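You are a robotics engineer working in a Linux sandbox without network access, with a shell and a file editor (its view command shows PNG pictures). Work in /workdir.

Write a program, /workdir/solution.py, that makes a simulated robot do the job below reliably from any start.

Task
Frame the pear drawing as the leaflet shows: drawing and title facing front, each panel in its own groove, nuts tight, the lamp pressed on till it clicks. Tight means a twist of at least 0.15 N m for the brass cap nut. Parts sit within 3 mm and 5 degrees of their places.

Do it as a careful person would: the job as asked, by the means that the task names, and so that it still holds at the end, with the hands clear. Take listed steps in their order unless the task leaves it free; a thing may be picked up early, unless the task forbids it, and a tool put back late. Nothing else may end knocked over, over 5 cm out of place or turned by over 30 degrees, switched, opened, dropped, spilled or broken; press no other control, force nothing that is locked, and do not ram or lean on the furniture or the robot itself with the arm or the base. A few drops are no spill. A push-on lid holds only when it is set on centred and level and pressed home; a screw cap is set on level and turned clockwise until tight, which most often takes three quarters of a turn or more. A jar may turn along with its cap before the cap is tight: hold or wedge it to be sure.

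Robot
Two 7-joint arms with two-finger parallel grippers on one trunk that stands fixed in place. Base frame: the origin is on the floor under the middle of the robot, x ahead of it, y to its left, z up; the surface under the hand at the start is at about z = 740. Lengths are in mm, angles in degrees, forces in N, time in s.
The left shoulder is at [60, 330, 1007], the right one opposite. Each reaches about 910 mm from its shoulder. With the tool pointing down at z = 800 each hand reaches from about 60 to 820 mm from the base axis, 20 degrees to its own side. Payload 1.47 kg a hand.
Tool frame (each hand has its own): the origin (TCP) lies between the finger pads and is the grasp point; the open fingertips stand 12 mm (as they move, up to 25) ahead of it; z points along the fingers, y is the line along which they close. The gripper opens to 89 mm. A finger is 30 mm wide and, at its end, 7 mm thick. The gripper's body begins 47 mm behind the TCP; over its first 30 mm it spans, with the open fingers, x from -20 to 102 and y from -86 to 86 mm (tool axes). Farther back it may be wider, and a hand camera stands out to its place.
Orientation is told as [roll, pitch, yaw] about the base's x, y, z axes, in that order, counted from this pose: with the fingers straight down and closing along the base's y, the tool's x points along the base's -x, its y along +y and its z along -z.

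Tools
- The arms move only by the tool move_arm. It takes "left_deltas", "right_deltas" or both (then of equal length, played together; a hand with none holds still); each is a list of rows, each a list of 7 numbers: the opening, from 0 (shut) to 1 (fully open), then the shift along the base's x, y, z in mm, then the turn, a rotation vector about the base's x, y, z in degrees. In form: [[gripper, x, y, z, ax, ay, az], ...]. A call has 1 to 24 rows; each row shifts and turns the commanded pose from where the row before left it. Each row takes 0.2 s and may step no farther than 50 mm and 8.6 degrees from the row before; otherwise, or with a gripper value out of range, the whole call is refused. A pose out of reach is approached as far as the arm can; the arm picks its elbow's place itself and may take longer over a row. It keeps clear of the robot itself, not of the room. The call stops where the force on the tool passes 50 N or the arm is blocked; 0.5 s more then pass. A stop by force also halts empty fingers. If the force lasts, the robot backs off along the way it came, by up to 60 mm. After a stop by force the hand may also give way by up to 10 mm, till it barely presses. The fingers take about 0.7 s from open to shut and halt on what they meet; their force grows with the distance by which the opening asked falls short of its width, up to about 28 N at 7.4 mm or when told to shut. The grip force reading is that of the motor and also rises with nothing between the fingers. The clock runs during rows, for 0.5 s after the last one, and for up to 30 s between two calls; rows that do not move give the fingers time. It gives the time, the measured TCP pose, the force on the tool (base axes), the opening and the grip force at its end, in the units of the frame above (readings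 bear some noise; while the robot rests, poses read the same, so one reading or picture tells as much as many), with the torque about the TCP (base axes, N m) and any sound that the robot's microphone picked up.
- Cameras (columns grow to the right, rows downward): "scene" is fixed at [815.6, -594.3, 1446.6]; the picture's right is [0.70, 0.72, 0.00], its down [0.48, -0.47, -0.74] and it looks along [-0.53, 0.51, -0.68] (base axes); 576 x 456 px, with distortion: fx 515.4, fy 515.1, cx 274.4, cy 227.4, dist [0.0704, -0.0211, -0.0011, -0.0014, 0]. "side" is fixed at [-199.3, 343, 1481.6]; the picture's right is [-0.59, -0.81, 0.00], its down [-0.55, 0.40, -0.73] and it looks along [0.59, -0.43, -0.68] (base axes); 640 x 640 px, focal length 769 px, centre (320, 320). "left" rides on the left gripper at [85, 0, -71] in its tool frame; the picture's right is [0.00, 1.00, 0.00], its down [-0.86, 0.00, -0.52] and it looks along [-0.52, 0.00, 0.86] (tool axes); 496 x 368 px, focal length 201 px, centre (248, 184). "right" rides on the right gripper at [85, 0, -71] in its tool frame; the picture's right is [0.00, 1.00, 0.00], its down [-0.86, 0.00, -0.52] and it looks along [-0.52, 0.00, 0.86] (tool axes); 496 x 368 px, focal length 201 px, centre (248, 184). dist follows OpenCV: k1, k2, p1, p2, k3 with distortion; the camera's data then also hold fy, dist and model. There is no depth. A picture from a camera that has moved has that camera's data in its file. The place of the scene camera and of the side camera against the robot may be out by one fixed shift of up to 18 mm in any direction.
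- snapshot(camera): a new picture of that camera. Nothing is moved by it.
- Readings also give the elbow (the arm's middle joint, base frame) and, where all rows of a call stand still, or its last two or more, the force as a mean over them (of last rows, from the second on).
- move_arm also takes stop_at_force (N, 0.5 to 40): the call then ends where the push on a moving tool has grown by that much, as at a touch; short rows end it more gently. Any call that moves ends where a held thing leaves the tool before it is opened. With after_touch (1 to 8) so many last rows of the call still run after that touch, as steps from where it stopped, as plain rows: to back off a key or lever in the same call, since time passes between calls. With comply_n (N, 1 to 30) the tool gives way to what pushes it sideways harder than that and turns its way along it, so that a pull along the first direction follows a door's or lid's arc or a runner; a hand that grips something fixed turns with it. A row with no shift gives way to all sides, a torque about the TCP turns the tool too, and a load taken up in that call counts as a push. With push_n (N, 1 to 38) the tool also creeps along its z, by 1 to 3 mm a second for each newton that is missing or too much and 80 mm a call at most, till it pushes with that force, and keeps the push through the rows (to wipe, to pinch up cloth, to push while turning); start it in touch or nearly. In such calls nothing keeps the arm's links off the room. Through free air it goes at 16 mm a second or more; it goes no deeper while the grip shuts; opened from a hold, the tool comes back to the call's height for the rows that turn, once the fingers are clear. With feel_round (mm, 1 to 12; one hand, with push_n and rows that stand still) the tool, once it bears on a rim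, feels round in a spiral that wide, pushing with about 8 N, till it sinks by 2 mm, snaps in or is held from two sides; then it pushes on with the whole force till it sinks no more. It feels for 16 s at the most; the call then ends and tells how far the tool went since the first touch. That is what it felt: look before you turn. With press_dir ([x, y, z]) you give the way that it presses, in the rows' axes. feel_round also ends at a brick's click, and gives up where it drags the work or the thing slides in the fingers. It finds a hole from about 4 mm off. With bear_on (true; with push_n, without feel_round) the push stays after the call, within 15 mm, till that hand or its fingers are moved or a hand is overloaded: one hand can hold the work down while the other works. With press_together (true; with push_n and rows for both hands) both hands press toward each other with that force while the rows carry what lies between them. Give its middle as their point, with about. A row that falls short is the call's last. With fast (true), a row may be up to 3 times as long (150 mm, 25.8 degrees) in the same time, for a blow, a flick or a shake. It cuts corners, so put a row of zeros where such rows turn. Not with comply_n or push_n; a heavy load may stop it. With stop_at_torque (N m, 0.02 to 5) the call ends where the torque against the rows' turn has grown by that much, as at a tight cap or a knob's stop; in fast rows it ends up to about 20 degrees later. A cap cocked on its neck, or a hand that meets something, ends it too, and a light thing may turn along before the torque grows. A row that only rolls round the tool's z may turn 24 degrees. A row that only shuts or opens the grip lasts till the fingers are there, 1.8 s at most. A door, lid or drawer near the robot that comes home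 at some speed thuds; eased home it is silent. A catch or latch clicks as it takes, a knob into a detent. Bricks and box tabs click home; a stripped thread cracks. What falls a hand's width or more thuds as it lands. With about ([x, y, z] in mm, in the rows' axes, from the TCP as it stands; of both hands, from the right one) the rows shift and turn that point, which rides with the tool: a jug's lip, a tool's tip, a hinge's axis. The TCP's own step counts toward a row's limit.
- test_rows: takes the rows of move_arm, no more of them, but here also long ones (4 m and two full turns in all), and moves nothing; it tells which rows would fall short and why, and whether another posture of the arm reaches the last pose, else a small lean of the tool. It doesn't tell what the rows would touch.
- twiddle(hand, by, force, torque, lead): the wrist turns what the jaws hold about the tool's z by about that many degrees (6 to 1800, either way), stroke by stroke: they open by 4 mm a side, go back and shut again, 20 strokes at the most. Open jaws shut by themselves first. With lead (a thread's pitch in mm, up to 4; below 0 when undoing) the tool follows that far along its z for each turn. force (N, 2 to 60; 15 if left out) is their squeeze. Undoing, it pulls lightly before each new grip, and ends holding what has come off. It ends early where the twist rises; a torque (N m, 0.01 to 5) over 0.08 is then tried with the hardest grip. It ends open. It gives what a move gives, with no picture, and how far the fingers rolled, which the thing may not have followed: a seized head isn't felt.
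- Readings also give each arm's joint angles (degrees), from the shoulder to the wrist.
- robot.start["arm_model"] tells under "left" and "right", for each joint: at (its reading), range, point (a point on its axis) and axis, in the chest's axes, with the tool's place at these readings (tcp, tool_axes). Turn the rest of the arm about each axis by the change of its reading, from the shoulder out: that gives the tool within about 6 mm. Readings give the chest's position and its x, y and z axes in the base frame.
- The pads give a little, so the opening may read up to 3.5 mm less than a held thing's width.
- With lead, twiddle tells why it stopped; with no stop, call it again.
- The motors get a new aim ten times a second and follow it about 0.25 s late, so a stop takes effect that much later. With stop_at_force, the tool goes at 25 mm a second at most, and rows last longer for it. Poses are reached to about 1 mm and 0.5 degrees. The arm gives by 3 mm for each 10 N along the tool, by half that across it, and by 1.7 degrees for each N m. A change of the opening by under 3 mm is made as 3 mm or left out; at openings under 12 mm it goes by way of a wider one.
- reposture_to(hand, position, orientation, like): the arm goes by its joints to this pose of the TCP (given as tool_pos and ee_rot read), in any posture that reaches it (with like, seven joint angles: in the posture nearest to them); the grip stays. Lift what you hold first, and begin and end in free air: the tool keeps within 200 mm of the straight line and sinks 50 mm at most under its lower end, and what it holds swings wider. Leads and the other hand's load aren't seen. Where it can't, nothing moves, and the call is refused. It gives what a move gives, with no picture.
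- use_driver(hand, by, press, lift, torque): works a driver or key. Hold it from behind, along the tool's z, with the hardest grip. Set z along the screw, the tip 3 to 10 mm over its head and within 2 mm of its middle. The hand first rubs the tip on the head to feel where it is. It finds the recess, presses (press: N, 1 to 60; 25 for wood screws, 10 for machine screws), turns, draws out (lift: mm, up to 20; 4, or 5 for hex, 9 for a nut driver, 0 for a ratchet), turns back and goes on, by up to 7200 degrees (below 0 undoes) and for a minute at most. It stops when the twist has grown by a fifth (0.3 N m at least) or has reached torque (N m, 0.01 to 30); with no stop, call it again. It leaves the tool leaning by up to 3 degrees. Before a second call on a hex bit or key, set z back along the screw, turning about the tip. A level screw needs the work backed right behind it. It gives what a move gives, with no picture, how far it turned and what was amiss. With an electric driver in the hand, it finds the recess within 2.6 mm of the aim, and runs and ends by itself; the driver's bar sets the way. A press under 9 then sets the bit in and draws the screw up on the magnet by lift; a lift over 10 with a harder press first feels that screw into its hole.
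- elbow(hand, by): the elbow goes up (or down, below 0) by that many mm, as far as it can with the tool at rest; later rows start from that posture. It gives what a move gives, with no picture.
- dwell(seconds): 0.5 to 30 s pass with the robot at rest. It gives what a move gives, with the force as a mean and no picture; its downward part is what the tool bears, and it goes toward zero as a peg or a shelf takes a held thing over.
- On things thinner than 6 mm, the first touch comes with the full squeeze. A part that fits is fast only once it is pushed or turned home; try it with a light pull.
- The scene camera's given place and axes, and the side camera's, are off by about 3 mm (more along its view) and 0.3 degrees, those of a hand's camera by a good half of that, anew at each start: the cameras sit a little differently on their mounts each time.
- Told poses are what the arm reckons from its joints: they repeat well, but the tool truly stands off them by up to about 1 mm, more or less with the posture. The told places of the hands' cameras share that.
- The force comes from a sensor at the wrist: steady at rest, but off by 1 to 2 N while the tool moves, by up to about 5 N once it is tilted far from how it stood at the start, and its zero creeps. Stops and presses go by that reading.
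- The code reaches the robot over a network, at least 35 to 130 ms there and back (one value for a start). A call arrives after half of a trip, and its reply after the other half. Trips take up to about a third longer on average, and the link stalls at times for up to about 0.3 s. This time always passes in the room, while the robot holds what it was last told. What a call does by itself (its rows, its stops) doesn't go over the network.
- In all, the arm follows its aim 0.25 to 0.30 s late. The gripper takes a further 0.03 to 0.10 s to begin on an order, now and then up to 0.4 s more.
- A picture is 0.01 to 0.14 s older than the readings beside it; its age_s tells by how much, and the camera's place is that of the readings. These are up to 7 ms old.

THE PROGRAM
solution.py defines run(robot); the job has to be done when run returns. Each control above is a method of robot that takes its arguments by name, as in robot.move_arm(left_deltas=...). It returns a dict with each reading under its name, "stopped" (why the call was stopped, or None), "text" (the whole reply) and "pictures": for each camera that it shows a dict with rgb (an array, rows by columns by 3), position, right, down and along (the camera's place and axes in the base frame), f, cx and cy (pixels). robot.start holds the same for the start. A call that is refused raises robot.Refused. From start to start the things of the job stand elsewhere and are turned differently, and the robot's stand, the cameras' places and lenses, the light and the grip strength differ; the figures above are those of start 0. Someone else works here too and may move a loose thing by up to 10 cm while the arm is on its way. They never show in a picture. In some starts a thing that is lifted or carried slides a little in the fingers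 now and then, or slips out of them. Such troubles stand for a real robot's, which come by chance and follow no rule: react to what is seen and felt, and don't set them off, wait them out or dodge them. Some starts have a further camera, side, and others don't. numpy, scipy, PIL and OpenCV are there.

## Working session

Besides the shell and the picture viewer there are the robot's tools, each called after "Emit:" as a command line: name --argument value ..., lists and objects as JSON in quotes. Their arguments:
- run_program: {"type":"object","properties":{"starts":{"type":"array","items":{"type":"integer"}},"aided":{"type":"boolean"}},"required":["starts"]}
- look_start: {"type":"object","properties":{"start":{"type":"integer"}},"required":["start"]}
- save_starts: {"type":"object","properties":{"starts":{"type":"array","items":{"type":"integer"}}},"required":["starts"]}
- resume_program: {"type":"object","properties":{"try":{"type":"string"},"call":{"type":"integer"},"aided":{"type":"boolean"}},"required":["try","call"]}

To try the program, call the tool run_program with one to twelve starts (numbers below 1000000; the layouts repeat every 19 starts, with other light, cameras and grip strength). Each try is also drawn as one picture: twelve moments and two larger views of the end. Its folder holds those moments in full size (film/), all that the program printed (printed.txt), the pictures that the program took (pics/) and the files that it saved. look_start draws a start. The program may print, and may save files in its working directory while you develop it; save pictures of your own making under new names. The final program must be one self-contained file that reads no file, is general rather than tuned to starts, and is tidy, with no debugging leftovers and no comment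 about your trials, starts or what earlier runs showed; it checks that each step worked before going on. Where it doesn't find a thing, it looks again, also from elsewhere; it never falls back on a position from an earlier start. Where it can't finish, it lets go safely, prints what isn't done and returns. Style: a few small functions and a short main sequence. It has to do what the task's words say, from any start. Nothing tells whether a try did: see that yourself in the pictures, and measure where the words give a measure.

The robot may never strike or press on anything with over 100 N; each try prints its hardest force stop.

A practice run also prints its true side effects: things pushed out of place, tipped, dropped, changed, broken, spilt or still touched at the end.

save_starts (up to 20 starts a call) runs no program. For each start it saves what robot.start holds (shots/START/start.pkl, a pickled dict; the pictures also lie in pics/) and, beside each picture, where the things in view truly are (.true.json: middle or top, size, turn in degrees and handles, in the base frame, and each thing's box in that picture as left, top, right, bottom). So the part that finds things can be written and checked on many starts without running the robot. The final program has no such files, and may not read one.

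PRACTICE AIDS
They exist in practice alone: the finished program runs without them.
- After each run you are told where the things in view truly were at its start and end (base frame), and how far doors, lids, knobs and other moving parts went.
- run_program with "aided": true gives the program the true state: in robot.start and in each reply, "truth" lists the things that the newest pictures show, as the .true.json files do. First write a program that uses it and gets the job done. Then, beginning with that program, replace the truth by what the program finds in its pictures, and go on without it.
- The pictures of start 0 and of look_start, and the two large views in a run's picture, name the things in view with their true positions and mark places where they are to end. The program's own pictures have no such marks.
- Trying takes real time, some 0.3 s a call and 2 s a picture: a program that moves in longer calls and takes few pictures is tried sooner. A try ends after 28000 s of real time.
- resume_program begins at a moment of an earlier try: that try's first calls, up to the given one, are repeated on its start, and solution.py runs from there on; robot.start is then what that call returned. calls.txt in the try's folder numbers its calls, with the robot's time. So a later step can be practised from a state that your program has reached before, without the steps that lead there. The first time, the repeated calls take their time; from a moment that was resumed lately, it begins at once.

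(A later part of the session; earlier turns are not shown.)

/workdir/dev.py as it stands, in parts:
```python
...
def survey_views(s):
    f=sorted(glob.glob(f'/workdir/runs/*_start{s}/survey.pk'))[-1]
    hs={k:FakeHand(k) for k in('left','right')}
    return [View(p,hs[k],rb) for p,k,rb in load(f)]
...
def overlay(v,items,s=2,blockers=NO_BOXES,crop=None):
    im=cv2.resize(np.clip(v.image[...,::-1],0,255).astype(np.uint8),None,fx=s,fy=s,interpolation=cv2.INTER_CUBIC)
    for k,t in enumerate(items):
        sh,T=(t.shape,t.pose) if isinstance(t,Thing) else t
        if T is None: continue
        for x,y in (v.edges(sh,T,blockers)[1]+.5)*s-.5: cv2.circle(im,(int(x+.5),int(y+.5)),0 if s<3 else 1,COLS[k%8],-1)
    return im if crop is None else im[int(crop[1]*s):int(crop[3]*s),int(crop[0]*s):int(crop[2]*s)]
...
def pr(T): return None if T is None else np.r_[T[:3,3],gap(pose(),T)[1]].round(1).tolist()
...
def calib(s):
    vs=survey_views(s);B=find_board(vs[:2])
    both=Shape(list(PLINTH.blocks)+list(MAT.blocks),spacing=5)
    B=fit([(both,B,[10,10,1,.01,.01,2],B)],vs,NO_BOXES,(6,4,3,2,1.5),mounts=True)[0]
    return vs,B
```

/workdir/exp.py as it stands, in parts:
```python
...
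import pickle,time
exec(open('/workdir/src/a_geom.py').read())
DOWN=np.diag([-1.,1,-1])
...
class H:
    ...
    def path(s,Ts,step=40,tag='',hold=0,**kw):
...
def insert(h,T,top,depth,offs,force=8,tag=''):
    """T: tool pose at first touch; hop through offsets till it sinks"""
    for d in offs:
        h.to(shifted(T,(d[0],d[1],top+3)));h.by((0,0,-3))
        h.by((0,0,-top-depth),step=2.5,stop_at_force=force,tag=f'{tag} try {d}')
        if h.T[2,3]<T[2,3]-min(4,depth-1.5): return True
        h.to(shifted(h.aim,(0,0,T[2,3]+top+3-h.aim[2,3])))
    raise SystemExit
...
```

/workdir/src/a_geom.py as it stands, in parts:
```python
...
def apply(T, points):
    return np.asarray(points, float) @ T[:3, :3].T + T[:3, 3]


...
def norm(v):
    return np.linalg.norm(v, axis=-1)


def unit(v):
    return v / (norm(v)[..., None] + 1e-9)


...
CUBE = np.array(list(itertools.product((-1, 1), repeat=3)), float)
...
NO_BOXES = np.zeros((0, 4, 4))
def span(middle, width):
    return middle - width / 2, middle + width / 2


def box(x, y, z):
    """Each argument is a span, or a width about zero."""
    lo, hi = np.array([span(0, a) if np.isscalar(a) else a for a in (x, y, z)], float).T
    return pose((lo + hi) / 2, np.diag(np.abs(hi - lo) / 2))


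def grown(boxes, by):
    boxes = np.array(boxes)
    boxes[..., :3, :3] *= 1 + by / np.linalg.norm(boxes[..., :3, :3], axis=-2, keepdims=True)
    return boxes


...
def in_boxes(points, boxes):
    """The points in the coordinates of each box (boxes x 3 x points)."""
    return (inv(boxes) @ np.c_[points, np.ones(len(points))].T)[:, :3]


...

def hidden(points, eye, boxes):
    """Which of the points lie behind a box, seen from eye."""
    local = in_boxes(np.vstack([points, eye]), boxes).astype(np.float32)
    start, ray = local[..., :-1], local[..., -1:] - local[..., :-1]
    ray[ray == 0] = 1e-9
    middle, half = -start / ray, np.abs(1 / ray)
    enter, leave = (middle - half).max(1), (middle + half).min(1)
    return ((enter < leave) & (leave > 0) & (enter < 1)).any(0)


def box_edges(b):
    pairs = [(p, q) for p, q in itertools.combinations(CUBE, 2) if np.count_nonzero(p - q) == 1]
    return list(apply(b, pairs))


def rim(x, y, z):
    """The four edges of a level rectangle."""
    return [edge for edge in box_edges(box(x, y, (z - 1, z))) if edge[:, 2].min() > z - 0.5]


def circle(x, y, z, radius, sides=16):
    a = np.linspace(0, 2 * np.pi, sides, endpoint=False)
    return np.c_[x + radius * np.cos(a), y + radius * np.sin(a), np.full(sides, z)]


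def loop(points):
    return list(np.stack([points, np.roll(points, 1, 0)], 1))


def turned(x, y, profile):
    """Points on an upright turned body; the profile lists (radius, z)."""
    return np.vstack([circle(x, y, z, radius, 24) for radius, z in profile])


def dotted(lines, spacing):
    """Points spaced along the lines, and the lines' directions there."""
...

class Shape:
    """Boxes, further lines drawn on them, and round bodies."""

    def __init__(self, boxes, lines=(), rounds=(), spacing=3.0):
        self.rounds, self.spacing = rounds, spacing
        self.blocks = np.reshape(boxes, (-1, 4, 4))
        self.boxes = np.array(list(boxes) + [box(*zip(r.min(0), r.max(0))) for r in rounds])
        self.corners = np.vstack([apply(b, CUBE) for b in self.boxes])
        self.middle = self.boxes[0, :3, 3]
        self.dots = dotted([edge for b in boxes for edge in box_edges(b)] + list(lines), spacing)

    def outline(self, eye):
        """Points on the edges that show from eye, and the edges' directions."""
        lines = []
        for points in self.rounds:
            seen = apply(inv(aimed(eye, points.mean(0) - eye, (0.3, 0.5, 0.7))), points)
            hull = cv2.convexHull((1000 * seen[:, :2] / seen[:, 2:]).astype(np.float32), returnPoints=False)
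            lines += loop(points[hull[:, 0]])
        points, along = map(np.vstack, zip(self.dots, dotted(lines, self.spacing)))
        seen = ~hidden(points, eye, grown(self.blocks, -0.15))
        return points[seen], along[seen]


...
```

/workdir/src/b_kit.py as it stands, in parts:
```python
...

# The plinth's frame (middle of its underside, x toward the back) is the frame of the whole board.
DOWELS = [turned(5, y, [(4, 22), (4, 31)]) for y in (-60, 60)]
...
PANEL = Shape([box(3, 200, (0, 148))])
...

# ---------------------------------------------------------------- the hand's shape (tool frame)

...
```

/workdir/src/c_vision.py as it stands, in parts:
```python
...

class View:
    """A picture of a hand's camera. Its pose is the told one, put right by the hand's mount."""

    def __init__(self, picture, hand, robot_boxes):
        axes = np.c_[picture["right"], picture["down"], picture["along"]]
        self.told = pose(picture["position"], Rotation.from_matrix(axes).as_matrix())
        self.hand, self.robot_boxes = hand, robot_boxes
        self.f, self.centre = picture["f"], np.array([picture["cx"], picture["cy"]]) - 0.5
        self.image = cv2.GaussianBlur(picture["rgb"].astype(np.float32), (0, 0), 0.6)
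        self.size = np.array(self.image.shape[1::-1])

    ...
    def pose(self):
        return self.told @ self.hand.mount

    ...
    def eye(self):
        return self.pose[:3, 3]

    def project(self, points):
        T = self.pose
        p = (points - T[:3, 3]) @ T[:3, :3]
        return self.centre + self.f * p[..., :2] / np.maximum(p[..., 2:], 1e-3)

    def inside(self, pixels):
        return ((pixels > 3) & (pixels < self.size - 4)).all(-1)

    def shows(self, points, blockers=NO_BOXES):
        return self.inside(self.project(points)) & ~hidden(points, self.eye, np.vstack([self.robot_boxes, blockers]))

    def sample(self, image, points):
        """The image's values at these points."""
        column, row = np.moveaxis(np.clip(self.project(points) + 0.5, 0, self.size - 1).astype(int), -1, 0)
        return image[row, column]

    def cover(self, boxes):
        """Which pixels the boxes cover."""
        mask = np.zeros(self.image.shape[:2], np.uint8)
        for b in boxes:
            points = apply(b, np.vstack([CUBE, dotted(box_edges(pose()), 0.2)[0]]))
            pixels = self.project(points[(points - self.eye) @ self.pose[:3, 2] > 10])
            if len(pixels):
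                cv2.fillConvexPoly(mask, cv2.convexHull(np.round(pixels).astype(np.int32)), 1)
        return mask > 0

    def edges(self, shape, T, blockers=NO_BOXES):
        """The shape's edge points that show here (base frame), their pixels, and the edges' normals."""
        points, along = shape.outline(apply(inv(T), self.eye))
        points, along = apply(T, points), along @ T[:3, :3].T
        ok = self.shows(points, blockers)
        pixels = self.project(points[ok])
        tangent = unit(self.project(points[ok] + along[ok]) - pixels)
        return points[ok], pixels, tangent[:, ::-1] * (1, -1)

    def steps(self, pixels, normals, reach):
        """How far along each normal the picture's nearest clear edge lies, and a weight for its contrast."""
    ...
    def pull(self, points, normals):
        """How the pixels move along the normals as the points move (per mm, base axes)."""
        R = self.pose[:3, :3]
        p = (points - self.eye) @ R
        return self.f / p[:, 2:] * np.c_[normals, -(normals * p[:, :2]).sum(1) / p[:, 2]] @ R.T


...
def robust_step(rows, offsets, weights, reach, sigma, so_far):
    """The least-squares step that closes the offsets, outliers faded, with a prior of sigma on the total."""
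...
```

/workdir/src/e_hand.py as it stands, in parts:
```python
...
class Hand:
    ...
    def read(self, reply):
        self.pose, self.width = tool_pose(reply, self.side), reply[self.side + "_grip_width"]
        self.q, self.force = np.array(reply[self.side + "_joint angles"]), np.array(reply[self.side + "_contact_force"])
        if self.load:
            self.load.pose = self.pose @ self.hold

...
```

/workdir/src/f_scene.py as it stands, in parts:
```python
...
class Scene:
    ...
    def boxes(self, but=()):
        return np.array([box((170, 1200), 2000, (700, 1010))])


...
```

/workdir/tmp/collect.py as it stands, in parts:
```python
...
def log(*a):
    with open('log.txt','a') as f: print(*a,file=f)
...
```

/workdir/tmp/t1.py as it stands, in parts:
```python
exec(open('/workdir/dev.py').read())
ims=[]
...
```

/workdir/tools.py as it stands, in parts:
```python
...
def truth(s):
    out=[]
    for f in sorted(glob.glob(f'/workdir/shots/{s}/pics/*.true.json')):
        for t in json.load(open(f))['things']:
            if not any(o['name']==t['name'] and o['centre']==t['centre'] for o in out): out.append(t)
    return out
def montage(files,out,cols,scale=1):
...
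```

View /workdir/tmp/m1.png

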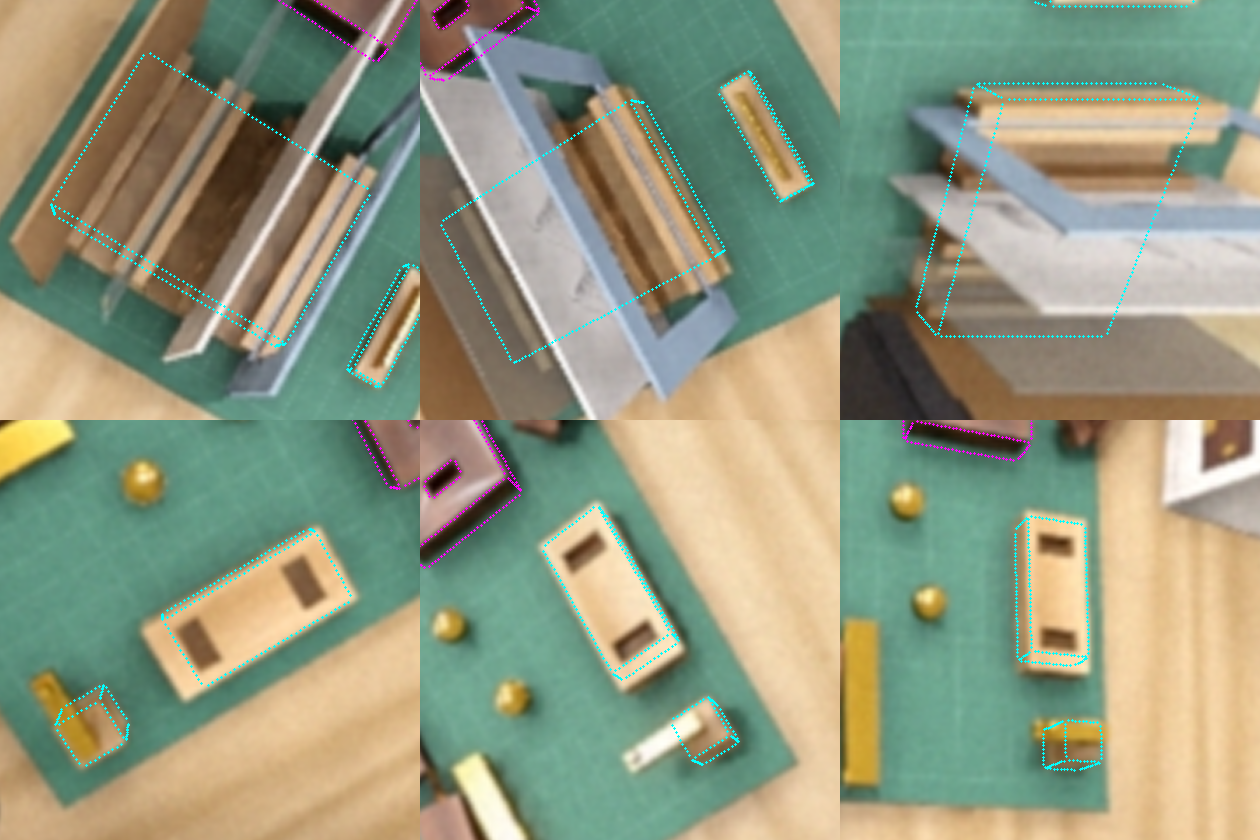

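```bash
cd /workdir; cat >> dev.py <<'EOF'
def pfit(build,p,views,sigma=None,blockers=NO_BOXES,reaches=(4,3,2,1.5,1.5)):
    """build(p)->lines (n,2,3) in base frame, and boxes that hide"""
    p=np.array(p,float);p0=p.copy();sigma=np.ones(len(p))*5 if sigma is None else np.array(sigma,float)
    for reach in reaches:
        L,Bx=build(p);L=np.array(L);n=np.maximum(1,norm(L[:,1]-L[:,0])//2).astype(int)
        k=np.repeat(np.arange(len(L)),n);sh=np.concatenate([(np.arange(m)+1)/(m+1) for m in n])[:,None]
        pts=lambda q:(lambda M:M[k,0]*(1-sh)+M[k,1]*sh)(np.array(build(q)[0]))
        P=pts(p);J=np.stack([(pts(p+.01*e)-P)/.01 for e in np.eye(len(p))],-1);al=unit(L[k,1]-L[k,0]);F=[]
        for v in views:
            ok=v.shows(P,np.vstack([blockers,grown(np.array(Bx).reshape(-1,4,4),-.15)]))
            px=v.project(P[ok]);nm=unit(v.project(P[ok]+al[ok])-px)[:,::-1]*(1,-1)
            F.append((np.einsum('ni,nij->nj',v.pull(P[ok],nm),J[ok]),*v.steps(px,nm,reach)))
        p+=robust_step(*map(np.concatenate,zip(*F)),reach,sigma,p-p0)
    return p
def boxes_lines(bs): return [e for b in bs for e in box_edges(b)]
EOF
cat > tmp/t2.py <<'EOF'
exec(open('/workdir/dev.py').read())
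def holder(p):
    b=[B@box((p[0],p[1]),(p[2],p[3]),(0,p[4]))]
    L=boxes_lines(b)+[apply(B,e) for y in p[5:7] for e in rim(span(p[7],p[8]),span(y,p[9]),p[4])]
    return L,b
def one(p):
    b=[B@box((p[0],p[1]),(p[2],p[3]),(0,p[4]))];return boxes_lines(b),b
def rack(p):
    b=[B@box(span(x+p[4]+s*p[5],p[3]),(p[0],p[1]),(0,p[2])) for x in(-65,-20,25,70) for s in(-1,1)];return boxes_lines(b),b
for s in (1,2,6,9,17):
    vs,B=calib(s)
    pan=np.array([B@pose((x,285,4))@PANEL.boxes[0] for x in (-22,68)])
    print(s,pfit(holder,[42,88,-300,-190,20,-210,-280,65,28,14],vs),pfit(one,[-151,-129,250,330,14],vs),pfit(one,[61,89,-369,-341,30],vs),pfit(rack,[215,355,30,8,0,7],vs,blockers=pan))
vs,B=calib(1)
ims=[]
for k in (1,3,7,8,9,5):
    ims.append(overlay(vs[k],[],.85))
montage(ims,'tmp/m1.png',3)
EOF
python tmp/t2.py; python - <<'EOF'
import sys;sys.path.insert(0,'/workdir')
from tools import *
for s in (1,3,8): print([t for t in truth(s) if 'leaflet' in t['name']])
print([t for t in truth(8) if 'pane' in t['name'] or 'mount' in t['name'] or 'nut' in t['name']])
EOF
```

```text
1 [  40.34   89.89 -304.02 -186.57   19.1  -210.04 -280.25   64.77   28.52   14.5 ] [-150.64 -130.46  251.23  330.45   12.53] [  61.05   89.22 -369.31 -341.41   29.51] [215.91 355.17  31.33   8.49  -0.7    6.96]
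2 [  39.7    88.75 -303.86 -189.46   20.22 -210.6  -279.91   64.64   28.32   13.86] [-150.37 -129.94  252.54  330.78   11.17] [  61.16   88.64 -368.77 -341.15   31.03] [215.09 355.51  30.84   8.6   -0.17   7.1 ]
6 [  40.55   89.86 -303.59 -186.8    19.53 -210.08 -279.99   64.65   28.6    14.47] [-150.66 -129.94  250.16  330.81   12.25] [  61.4    88.95 -368.94 -340.98   29.79] [215.58 355.62  30.57   8.5   -0.19   6.88]
9 [  40.54   89.75 -303.35 -186.57   19.38 -209.91 -279.92   64.81   28.79   14.75] [-150.1  -129.91  250.65  330.18   12.02] [  61.17   88.94 -368.78 -341.11   30.06] [215.6  355.21  30.8    8.42  -0.15   6.86]
17 [  40.67   89.75 -303.35 -187.03   18.98 -210.04 -280.12   64.82   28.79   14.6 ] [-150.63 -129.67  250.16  331.3    12.21] [  61.06   88.82 -369.03 -340.9    29.68] [215.74 356.21  30.46   8.63  -0.21   6.8 ]
[{'name': 'framing leaflet', 'centre': [795.0, 51.0, 873.0], 'size': [420.0, 193.0, 265.0], 'yaw': -97.0, 'tilt': 0, 'foot_top_z': [740.0, 1005.0], 'box': [0, 220, 249, 359]}]
[{'name': 'framing leaflet', 'centre': [738.0, 69.0, 873.0], 'size': [420.0, 193.0, 265.0], 'yaw': -105.0, 'tilt': 0, 'foot_top_z': [740.0, 1005.0], 'box': [0, 189, 171, 351]}]
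[{'name': 'framing leaflet', 'centre': [707.0, 63.0, 873.0], 'size': [420.0, 193.0, 265.0], 'yaw': -98.0, 'tilt': 0, 'foot_top_z': [740.0, 1005.0], 'box': [0, 186, 200, 360]}]
[{'name': 'clear pane', 'centre': [477.0, 290.0, 824.0], 'size': [200.0, 3.0, 148.0], 'yaw': -90.0, 'tilt': 2, 'foot_top_z': [750.0, 898.0], 'box': [73, 134, 247, 179]}, {'name': 'window mount', 'centre': [387.0, 290.0, 824.0], 'size': [200.0, 3.0, 148.0], 'yaw': -90.0, 'tilt': 2, 'foot_top_z': [750.0, 898.0], 'box': [28, 76, 247, 95]}, {'name': 'brass cap nut', 'centre': [420.0, -195.0, 756.0], 'size': [24.0, 23.0, 20.0], 'yaw': -90.0, 'tilt': 0, 'foot_top_z': [746.0, 766.0]}, {'name': 'brass cap nut', 'centre': [420.0, -255.0, 756.0], 'size': [24.0, 23.0, 20.0], 'yaw': -90.0, 'tilt': 0, 'foot_top_z': [746.0, 766.0]}]
```

View /workdir/tmp/m1.png

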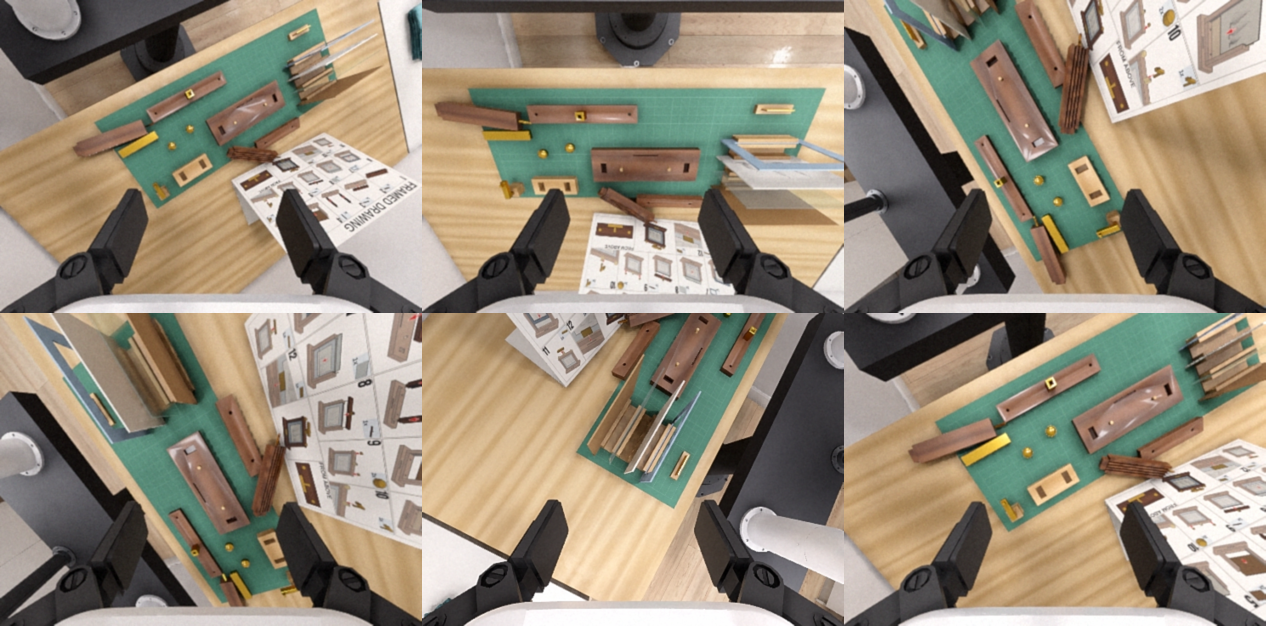

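```bash
cd /workdir; cat > tmp/t3.py <<'EOF'
exec(open('/workdir/dev.py').read())
import matplotlib
EOF
python tmp/t3.py 2>&1 | tail -1
cat > tmp/t3.py <<'EOF'
exec(open('/workdir/dev.py').read())
rng=np.random.default_rng(0)
def pts(b,n=300): return apply(b,rng.uniform(-1,1,(n,3)))
cols=dict(plinth=(0,0,255),mat=(0,160,0),table=(0,200,255),holder=(255,0,255),lamp=(0,255,255),nut=(255,255,0),leaf=(255,255,255),post=(128,128,255),backing=(255,0,0))
P1=np.zeros((600,600,3),np.uint8);P2=P1.copy()
for s in [0,1,2,3,4,5,6,7,8,9,10,11,12,14,15,16,17,18]:
    vs,B=calib(s);tr=truth(s)
    S=dict(plinth=pts(B@box(80,250,(2,20))),mat=pts(B@box((-180,110),780,(-.1,0))),table=pts(B@box((-200,500),(-680,-480),(-6,-5.9))),holder=pts(B@box((45,85),(-270,-220),(17,19))),backing=pts(B@box((67,69),(200,370),(120,145))))
    for t in tr:
        T=pose(t['centre'],t['yaw']*Z)
        if 'picture lamp' in t['name']: S['lamp']=pts(T@box(100,16,12))
        if 'nut' in t['name']: S['nut']=pts(T@box(12,12,10))
        if 'post' in t['name']: S['post']=pts(T@box(10,10,10),50)
        if 'leaflet' in t['name']: S['leaf']=pts(T@box(380,30,30))
    ms=[]
    for v in vs:
        ok=v.shows(S['mat']);m=np.median(v.sample(v.image,S['mat'][ok]),0);ms.append(m)
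        for k,p in S.items():
            ok=v.shows(p);c=np.log((v.sample(v.image,p[ok][:12])+5)/(m+5))
            for r,g,b in c:
                cv2.circle(P1,(int((r-g+.3)*300),int((.5-(b-g))*250)),0,cols[k],-1)
                cv2.circle(P2,(int((r-g+.3)*300),int((1-g)*180)),0,cols[k],-1)
    print(s,np.array(ms).round().astype(int)[[0,2,9,1,3,5,7]].tolist())
for P,f,o in((P1,250,.5),(P2,180,1)):
    for x in np.arange(-.2,1.7,.2): cv2.putText(P,'%.1f'%x,(int((x+.3)*300)-8,595),0,.35,(255,255,255))
    for y in np.arange(-2.2,1,.2): cv2.putText(P,'%.1f'%y,(0,int((o-y)*f)+3),0,.35,(255,255,255))
montage([P1,P2],'tmp/m1.png',2)
EOF
python tmp/t3.py | head -8
```

```text
ModuleNotFoundError: No module named 'matplotlib'
0 [[85, 113, 98], [83, 111, 95], [112, 120, 99], [85, 114, 97], [118, 144, 121], [85, 116, 98], [89, 126, 109]]
1 [[85, 112, 94], [89, 115, 98], [90, 115, 100], [95, 127, 107], [106, 138, 118], [102, 138, 119], [95, 133, 115]]
2 [[95, 120, 96], [90, 123, 103], [102, 128, 110], [83, 116, 98], [103, 141, 122], [77, 115, 97], [88, 127, 109]]
3 [[114, 148, 126], [102, 115, 97], [116, 136, 114], [82, 121, 108], [87, 116, 101], [94, 128, 113], [77, 113, 100]]
4 [[85, 110, 91], [108, 133, 117], [90, 119, 100], [83, 116, 99], [86, 123, 109], [89, 114, 96], [98, 123, 109]]
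5 [[88, 112, 89], [97, 132, 113], [127, 143, 122], [75, 105, 89], [100, 133, 113], [92, 121, 101], [108, 138, 123]]
6 [[86, 116, 98], [109, 130, 113], [126, 135, 117], [84, 123, 107], [96, 125, 109], [95, 133, 119], [99, 134, 122]]
7 [[86, 113, 96], [130, 154, 134], [101, 123, 107], [107, 148, 130], [116, 155, 133], [123, 151, 129], [143, 164, 145]]
```

View /workdir/tmp/m1.png

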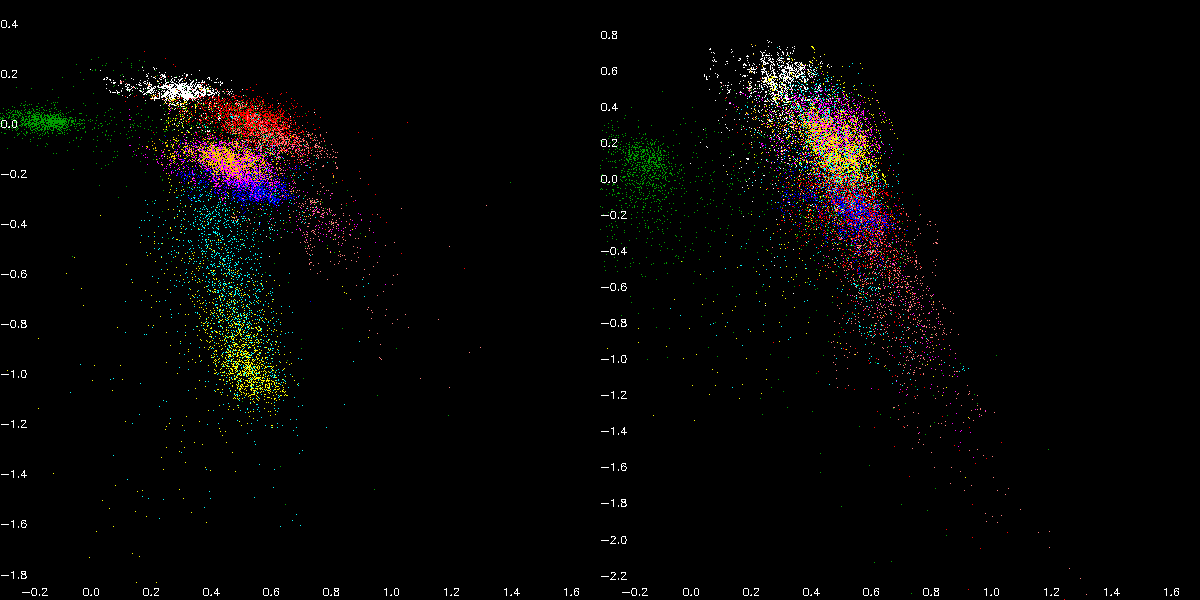

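```bash
cd /workdir; cat > tmp/t3.py <<'EOF'
exec(open('/workdir/dev.py').read())
rng=np.random.default_rng(0)
def pts(b,n=300): return apply(b,rng.uniform(-1,1,(n,3)))
R=[];RV=[]
ch=lambda c:np.log((c[...,[0,2]]+5)/(c[...,1:2]+5))
for s in [0,1,2,3,4,5,6,7,8,9,10,11,12,14,15,16,17,18]:
    vs,B=calib(s)
    S=dict(plinth=pts(B@box(80,250,(2,20))),mat=pts(B@box((-180,110),780,(-.1,0))),table=np.r_[pts(B@box((-200,300),(-680,-480),(-6,-5.9))),pts(B@box((-200,300),(680,480),(-6,-5.9)))])
    for side in('left','right'):
        V=[v for v in vs if v.hand.side==side]
        c={k:np.vstack([ch(v.sample(v.image,p[v.shows(p)])) for v in V]) for k,p in S.items()}
        m=c['mat'];m=m[m[:,0]<np.percentile(m[:,0],50)]
        body=np.vstack([ch(v.image[-12:-2,180:320]).reshape(-1,2) for v in V])
        R.append([np.median(x,0) for x in(body,m,c['table'],c['plinth'])])
        RV+=[np.median(ch(v.image[-12:-2,180:320]).reshape(-1,2),0)-R[-1][0] for v in V]
R=np.array(R)
print('raw',R.mean(0),R.std(0),np.std(RV,0),sep='\n')
for k in range(4): print(k,(R-R[:,k:k+1]).mean(0).ravel(),(R-R[:,k:k+1]).std(0).ravel().round(3).tolist())
EOF
python tmp/t3.py
```

```text
raw
[[-0.    0.02]
 [-0.46 -0.11]
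 [ 0.14 -0.24]
 [ 0.25 -0.12]]
[[0.05 0.02]
 [0.06 0.03]
 [0.06 0.03]
 [0.06 0.04]]
[0.01 0.01]
0 [ 0.    0.   -0.46 -0.13  0.14 -0.26  0.26 -0.14] [0.0, 0.0, 0.01600000075995922, 0.020999999716877937, 0.012000000104308128, 0.02199999988079071, 0.02800000086426735, 0.03500000014901161]
1 [ 0.46  0.13  0.    0.    0.6  -0.13  0.72 -0.01] [0.01600000075995922, 0.020999999716877937, 0.0, 0.0, 0.019999999552965164, 0.012000000104308128, 0.027000000700354576, 0.023000000044703484]
2 [-0.14  0.26 -0.6   0.13  0.    0.    0.12  0.12] [0.012000000104308128, 0.02199999988079071, 0.019999999552965164, 0.012000000104308128, 0.0, 0.0, 0.02800000086426735, 0.03200000151991844]
3 [-0.26  0.14 -0.72  0.01 -0.12 -0.12  0.    0.  ] [0.02800000086426735, 0.03500000014901161, 0.027000000700354576, 0.023000000044703484, 0.02800000086426735, 0.03200000151991844, 0.0, 0.0]
```

```bash
cd /workdir; cat > tmp/t3.py <<'EOF'
exec(open('/workdir/dev.py').read())
ims=[]
for s,k in [(3,4),(3,5),(5,6),(14,7),(18,3),(11,5)]:
    v=survey_views(s)[k]
    L=np.log(v.image+8);L-=np.median(L[-12:-2,180:320].reshape(-1,3),0)
    u,w=L[...,0]-L[...,1],L[...,2]-L[...,1]
    wal=np.clip((u+.65*w-.03)/.07,0,1)
    br=np.clip((-w-.36-np.maximum(0,u-.1)*1.2)/.15,0,1)
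    wh=np.clip((.14-np.hypot(u,w))/.05,0,1)*(v.image.mean(2)>130)
    ims+=[overlay(v,[],1),(np.dstack([wh*.6,br,wal])*255).astype(np.uint8)]
montage(ims,'tmp/m1.png',4,.8)
EOF
python tmp/t3.py
```

```text
(no output)
```

View /workdir/tmp/m1.png

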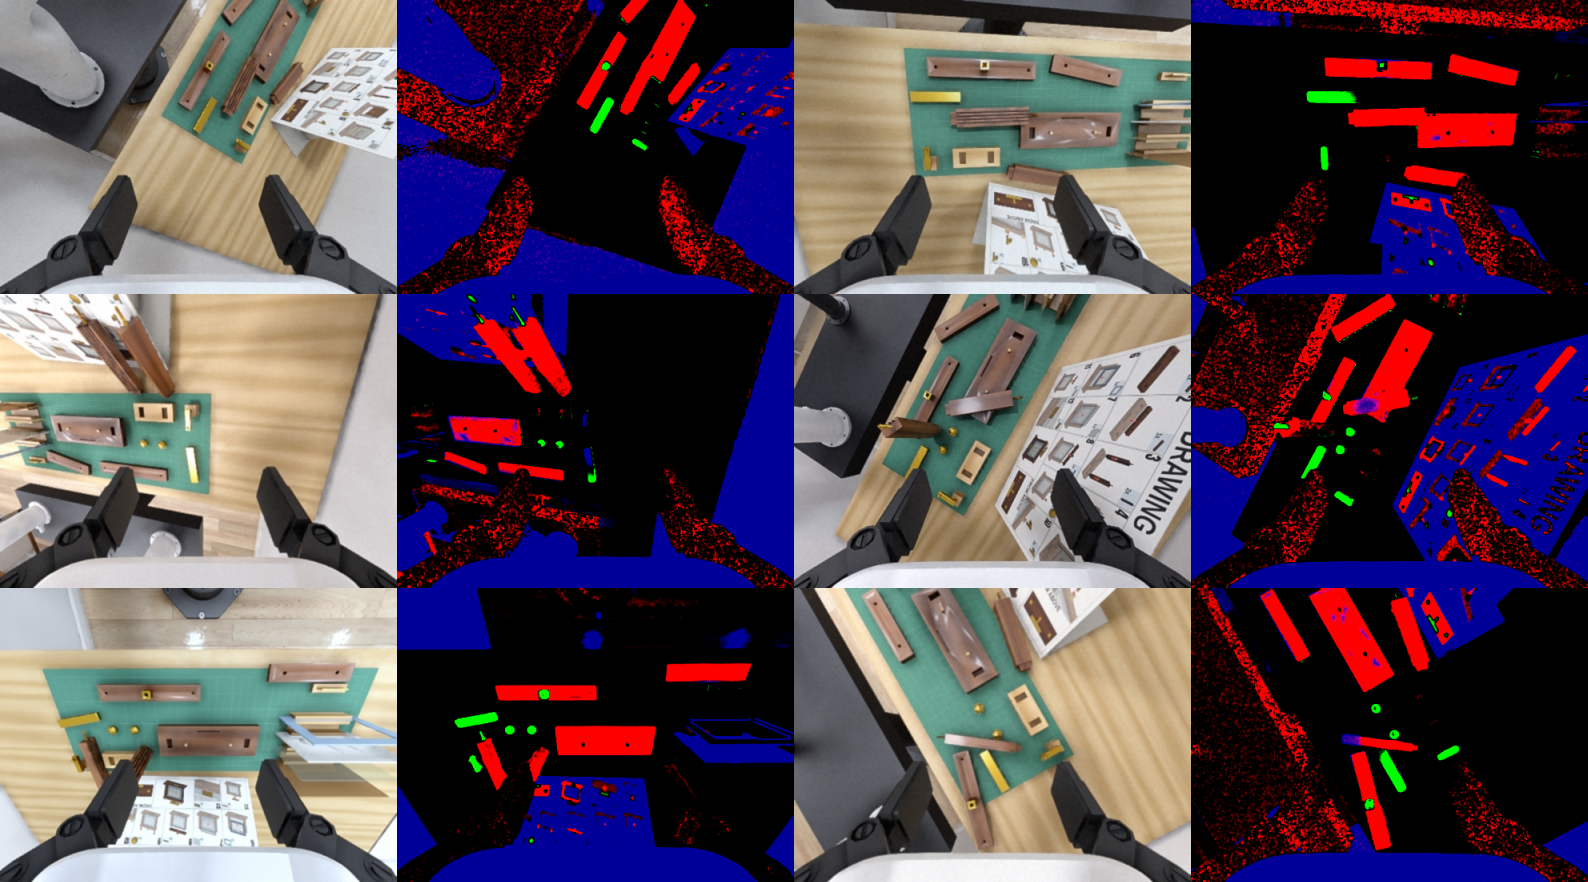

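```bash
cd /workdir; python - <<'EOF'
import re
s=open('src/a_geom.py').read()
a=s.index('def hidden(');b=s.index('def box_edges')
s=s[:a]+'''def first_hit(eye, points, boxes):
    """The share of the way from eye to each point at which a box is met (inf where none is)."""
    local = in_boxes(np.vstack([points, eye]), boxes).astype(np.float32)
    start, ray = local[..., -1:], local[..., :-1] - local[..., -1:]
    ray[ray == 0] = 1e-9
    middle, half = -start / ray, np.abs(1 / ray)
    enter, leave = (middle - half).max(1), (middle + half).min(1)
    return np.where((enter < leave) & (leave > 0), enter, np.inf).min(0, initial=np.inf)


def hidden(points, eye, boxes):
    return first_hit(eye, points, boxes) < 1


'''+s[b:]
a=s.index('class Shape:');b=s.index('    def outline')
s=s[:a]+'''class Shape:
    """Boxes, further lines drawn on them, and round bodies; a colour for each box and body."""

    def __init__(self, boxes, lines=(), rounds=(), colours=0, spacing=3.0):
        self.rounds, self.spacing = rounds, spacing
        self.blocks = np.reshape(boxes, (-1, 4, 4))
        self.boxes = np.array(list(boxes) + [box(*zip(r.min(0), r.max(0))) for r in rounds])
        self.corners = np.vstack([apply(b, CUBE) for b in self.boxes])
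        self.middle = self.boxes[0, :3, 3]
        self.dots = dotted([edge for b in boxes for edge in box_edges(b)] + list(lines), spacing)
        self.colours = np.broadcast_to(colours, len(self.boxes))
        pitch = norm(np.ptp(self.corners, axis=0)) / 11
        spots = [np.vstack([apply(b, CUBE), dotted(box_edges(b), pitch)[0]]) for b in grown(self.blocks, -1.2)]
        spots += [r.mean(0) + (r[::7] - r.mean(0)) * (0.8 if np.ptp(r[:, 0]) > 9 else (0, 0, 0.8)) for r in rounds]
        self.spots, self.spot_colours = np.vstack(spots), np.repeat(self.colours, [len(s) for s in spots])

'''+s[b:]
open('src/a_geom.py','w').write(s)

s=open('src/b_kit.py').read()
a=s.index("# The plinth's frame");b=s.index("# ---------------------------------------------------------------- the hand's")
s=s[:a]+'''WALNUT, BRASS, PAPER = range(3)

# The plinth's frame (middle of its underside, x toward the back) is the frame of the whole board.
DOWELS = [turned(5, y, [(4, 22), (4, 31)]) for y in (-60, 60)]
PLINTH = Shape([box(90, 270, (0, 22))], rim(span(5, 28), span(106, 14), 22) + rim(span(5, 28), span(-106, 14), 22)
               + rim(span(-31, 4), 61, 22), DOWELS, [WALNUT, BRASS, BRASS])
MAT = Shape([box((-185, 115), 800, (-6, 0))], spacing=6)
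TABLE = box((-500, 700), 1800, (-100, -6))
WALLS = np.array([box(3000, (-800, -685), (0, 1500)), box((585, 700), 3000, (0, 1500)), box((100, 700), (700, 1200), (0, 250))])
RACK_SLOTS = (70, 25, -20, -65)
HOLDERS = Shape([box((-76, 81), span(285, 140), (0, 30)), box(span(-140, 20), span(290, 80), (0, 12)),
                 box(span(65, 49), span(-245, 116), (0, 19)), box(span(75, 28), span(-355, 28), (0, 30))])
LEAFLET = Shape([pose((-95, 0, 0), (0, 28, 0)) @ box((0, 2), 420, (0, 300)), box((-95, 97), 420, (0, 3))],
                colours=PAPER, spacing=8)

SHORT_RAIL = Shape([box(40, 189, (0, 16))], loop(circle(0, 60, 16, 4.3, 8)) + loop(circle(0, -60, 16, 4.3, 8)))
LONG_RAIL = Shape([box(40, 248, (0, 16)), box(18, 18, (16, 42))],
                  loop(circle(0, 106, 16, 3.2, 8)) + loop(circle(0, -106, 16, 3.2, 8)), colours=[WALNUT, BRASS])
# A post stands on its tenon, with its grooves toward +y.
GROOVES = (11.25, 3.75, -3.75, -11.25)
POST = Shape([box(40, 22, (14, 179)), box(27.4, 13.4, (0, 14))], rounds=[turned(0, 0, [(2.5, 179), (2.5, 206)])],
             colours=[WALNUT, WALNUT, BRASS])
PANEL = Shape([box(3, 200, (0, 148))])
NUT = Shape([], rounds=[turned(0, 0, [(11.8, 0), (11.8, 11), (10, 15), (6, 18.6), (2, 20)])], colours=BRASS, spacing=1.5)
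LAMP_ARM = Shape([box((-45, 6), 12, (37, 49)), box(8, 8, (0, 37)), box(span(-39, 6), 6, (49, 57))], colours=BRASS, spacing=1.5)
LAMP = Shape([box(22, 110, (0, 16))], colours=BRASS, spacing=2)
TITLE = Shape([box(3, 60, (0, 26))], colours=BRASS, spacing=1.5)


'''+s[b:]
open('src/b_kit.py','w').write(s)

s=open('src/c_vision.py').read()
s=s.replace('''class View:
''','''def ramp(value, low, high):
    return np.clip((value - low) / (high - low), 0, 1)


def tints(image):
    """How much each pixel looks like walnut, brass, paper and the mat; the gripper's body tells what is white."""
    logs = np.log(image + 8)
    logs = logs - logs[..., 1:2]
    red, _, blue = np.moveaxis(logs - np.median(logs[-12:-2, 180:320], (0, 1)), -1, 0)
    dark = np.log(178 / (image[..., 1] + 8))
    walnut = ramp(red + 0.6 * blue + 0.15 * dark, 0.06, 0.14) * ramp(red, 0.06, 0.14)
    brass = ramp(-blue - 1.2 * np.maximum(0, red - 0.1), 0.36, 0.5) * ramp(red, -0.2, -0.1)
    glint = ramp(image[..., :2].min(-1), 235, 248)
    paper = ramp(np.hypot(red, blue), 0.16, 0.1) * ramp(dark, 0.5, 0.3)
    return np.dstack([walnut, np.maximum(brass, 0.7 * glint), paper, ramp(red, -0.15, -0.3)])


class View:
''')
s=s.replace('''        self.size = np.array''','''        self.tints = tints(self.image)
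        self.size = np.array''')
a=s.index('    def cover(');b=s.index('    def edges(')
s=s[:a]+'''    def depth(self, boxes):
        """For each pixel, how far ahead the nearest box lies (inf where there is none)."""
        pixels = np.stack(np.meshgrid(np.arange(0.5, self.size[0], 2), np.arange(0.5, self.size[1], 2)), -1).reshape(-1, 2)
        ahead = apply(self.pose, np.c_[(pixels - self.centre) / self.f * 100, np.full(len(pixels), 100)])
        coarse = 100 * first_hit(self.eye, ahead, boxes).reshape(self.size[::-1] // 2)
        return coarse.repeat(2, 0).repeat(2, 1)

'''+s[b:]
s+='''

# ---------------------------------------------------------------- finding shapes by their colours

CUBE_TURNS = np.array([pose(turn=R) for R in Rotation.create_group("O").as_matrix()])


class Evidence:
    """What the pictures say of a point: near 1 where all show the colour there, below 0 where they don't."""

    def __init__(self, views, known):
        self.views = views
        self.depths = [view.depth(view.robot_boxes) for view in views]
        self.maps = [cv2.GaussianBlur(2.5 * view.tints - 1.5, (0, 0), 0.7) for view in views]
        for thing in known:
            self.explain(thing)

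    def explain(self, thing):
        """From now on the thing hides what is behind it, and its own colour counts for little."""
        for view, depth, votes in zip(self.views, self.depths, self.maps):
            for b, colour in zip(grown(thing.boxes, 1.5), thing.shape.colours):
                own = view.depth([b])
                np.minimum(depth, own + 2, out=depth)
                np.minimum(votes[..., colour], 0.15, out=votes[..., colour], where=own < np.inf)

    def __call__(self, points, colours):
        total, count = 0, 0.7
        for view, depth, votes in zip(self.views, self.depths, self.maps):
            T = view.pose.astype(np.float32)
            p = (points.astype(np.float32) - T[:3, 3]) @ T[:3, :3]
            scale = view.f / np.maximum(p[..., 2], 1)
            column, row = [np.clip(p[..., k] * scale + view.centre[k] + 0.5, 0, view.size[k] - 1).astype(int) for k in (0, 1)]
            shows = (column % (view.size[0] - 1) > 0) & (row % (view.size[1] - 1) > 0) & (p[..., 2] < depth[row, column])
            total, count = total + shows * votes[row, column, colours], count + shows
        return total / count

    def score(self, shape, poses):
        return self(shape.spots @ np.swapaxes(poses[..., :3, :3], -1, -2) + poses[..., None, :3, 3], shape.spot_colours).mean(-1)


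def climb(score, poses, middle, shift, turn, random):
    """The poses, made better by ever smaller random steps; the worse ones are dropped on the way."""
    scores = score(poses)
    for size in np.geomspace(1, 0.15, 28):
        keep = np.argsort(-scores)[:int(30 + 400 * size ** 3)]
        poses, scores = poses[keep], scores[keep]
        tries = np.repeat(poses[None], 2 if size > 0.5 else 8, 0)
        steps = size * random.normal(size=(*tries.shape[:2], 6)) * (random.random((*tries.shape[:2], 6)) < 0.4)
        centres = tries[..., :3, :3] @ middle + tries[..., :3, 3] + (tries[..., :3, :3] @ (shift * steps[..., :3])[..., None])[..., 0]
        tries[..., :3, :3] = tries[..., :3, :3] @ Rotation.from_rotvec((turn * steps[..., 3:]).reshape(-1, 3), degrees=True
                                                                   ).as_matrix().reshape(*steps.shape[:2], 3, 3)
        tries[..., :3, 3] = centres - tries[..., :3, :3] @ middle
        tries, tried = np.vstack([poses[None], tries]), np.vstack([scores, score(tries)])
        best = tried.argmax(0), np.arange(len(poses))
        poses, scores = tries[best], tried[best]
    return poses[np.argsort(-scores)]
'''
open('src/c_vision.py','w').write(s)
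EOF
cat > tmp/t4.py <<'EOF'
exec(open('/workdir/dev.py').read())
def find_board(views):
    best = (-1, None)
    u, v = np.meshgrid(np.arange(-450, 451, 5), np.arange(-700, 701, 5), indexing="ij")
    grid = np.stack([u, v, 0 * u], -1)
    for yaw in range(-20, 21, 2):
        centre = pose((500, 0, 746), yaw * Z)
        points = apply(centre, grid)
        green = np.max([view.inside(view.project(points))*view.sample(view.tints[...,3], points) for view in views], 0)
        score = cv2.blur(green, (161, 61))
        k = np.unravel_index(score.argmax(), score.shape)
        if score[k] > best[0]:
            best = score[k], centre @ pose(grid[k] - MAT.middle * (1, 1, 0))
    return best[1] if best[0] > 0.35 else None
def leaf(p):
    T=pose((p[0],p[1],740),p[2]*Z)
    b=[T@pose((p[3],0,p[8]),p[4]*Y)@box((0,1),p[5],(0,p[6])),T@box((p[3],p[7]),p[9],(0,2))]
    return boxes_lines(b),b
ims=[]
for s in (1,2,3,8,14,17):
    vs,B=calib(s)
    t=[t for t in truth(s) if 'leaflet' in t['name']][0]
    p=pfit(leaf,[*t['centre'][:2],t['yaw']+90,-96,28,420,297,97,2,420],vs,[.3,.3,1,5,3,3,5,5,2,10],reaches=(8,6,4,3,2,1.5))
    print(s,pr(B),t['centre'],t['yaw']+90,p)
    for k in(6,8) : ims.append(overlay(vs[k],[(Shape(leaf(p)[1]),pose())],1))
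montage(ims[:9],'tmp/m1.png',3)
EOF
python tmp/t4.py
```

```text
1 [501.6, 5.6, 743.6, -0.0, -0.0, -0.1] [795.0, 51.0, 873.0] -7.0 [794.96  50.65  -7.26 -94.13  29.33 421.38 296.48  97.1    1.27 421.58]
2 [501.5, -46.2, 743.5, -0.0, -0.0, -0.0] [779.0, -62.0, 873.0] -4.0 [778.95 -63.    -3.7  -93.94  29.44 421.83 295.86  99.33   2.56 419.91]
3 [449.3, 105.5, 744.5, 0.0, 0.0, 0.1] [738.0, 69.0, 873.0] -15.0 [738.1   69.39 -15.38 -96.59  29.39 422.14 295.04  96.39   2.61 419.17]
8 [449.5, 4.6, 744.6, -0.0, 0.0, 0.1] [707.0, 63.0, 873.0] -8.0 [706.95  62.6   -7.83 -96.34  29.53 421.14 295.56  97.41   3.18 419.01]
14 [450.3, 55.5, 744.7, -0.0, -0.0, -0.1] [707.0, -50.0, 873.0] 4.0 [707.06 -50.74   4.14 -96.28  30.11 421.29 293.4   98.03   4.25 420.22]Traceback (most recent call last):
  File "/workdir/tmp/t4.py", line 22, in <module>
    t=[t for t in truth(s) if 'leaflet' in t['name']][0]
      ~~~~~~~~~~~~~~~~~~~~~~~~~~~~~~~~~~~~~~~~~~~~~~~^^^
IndexError: list index out of range
```

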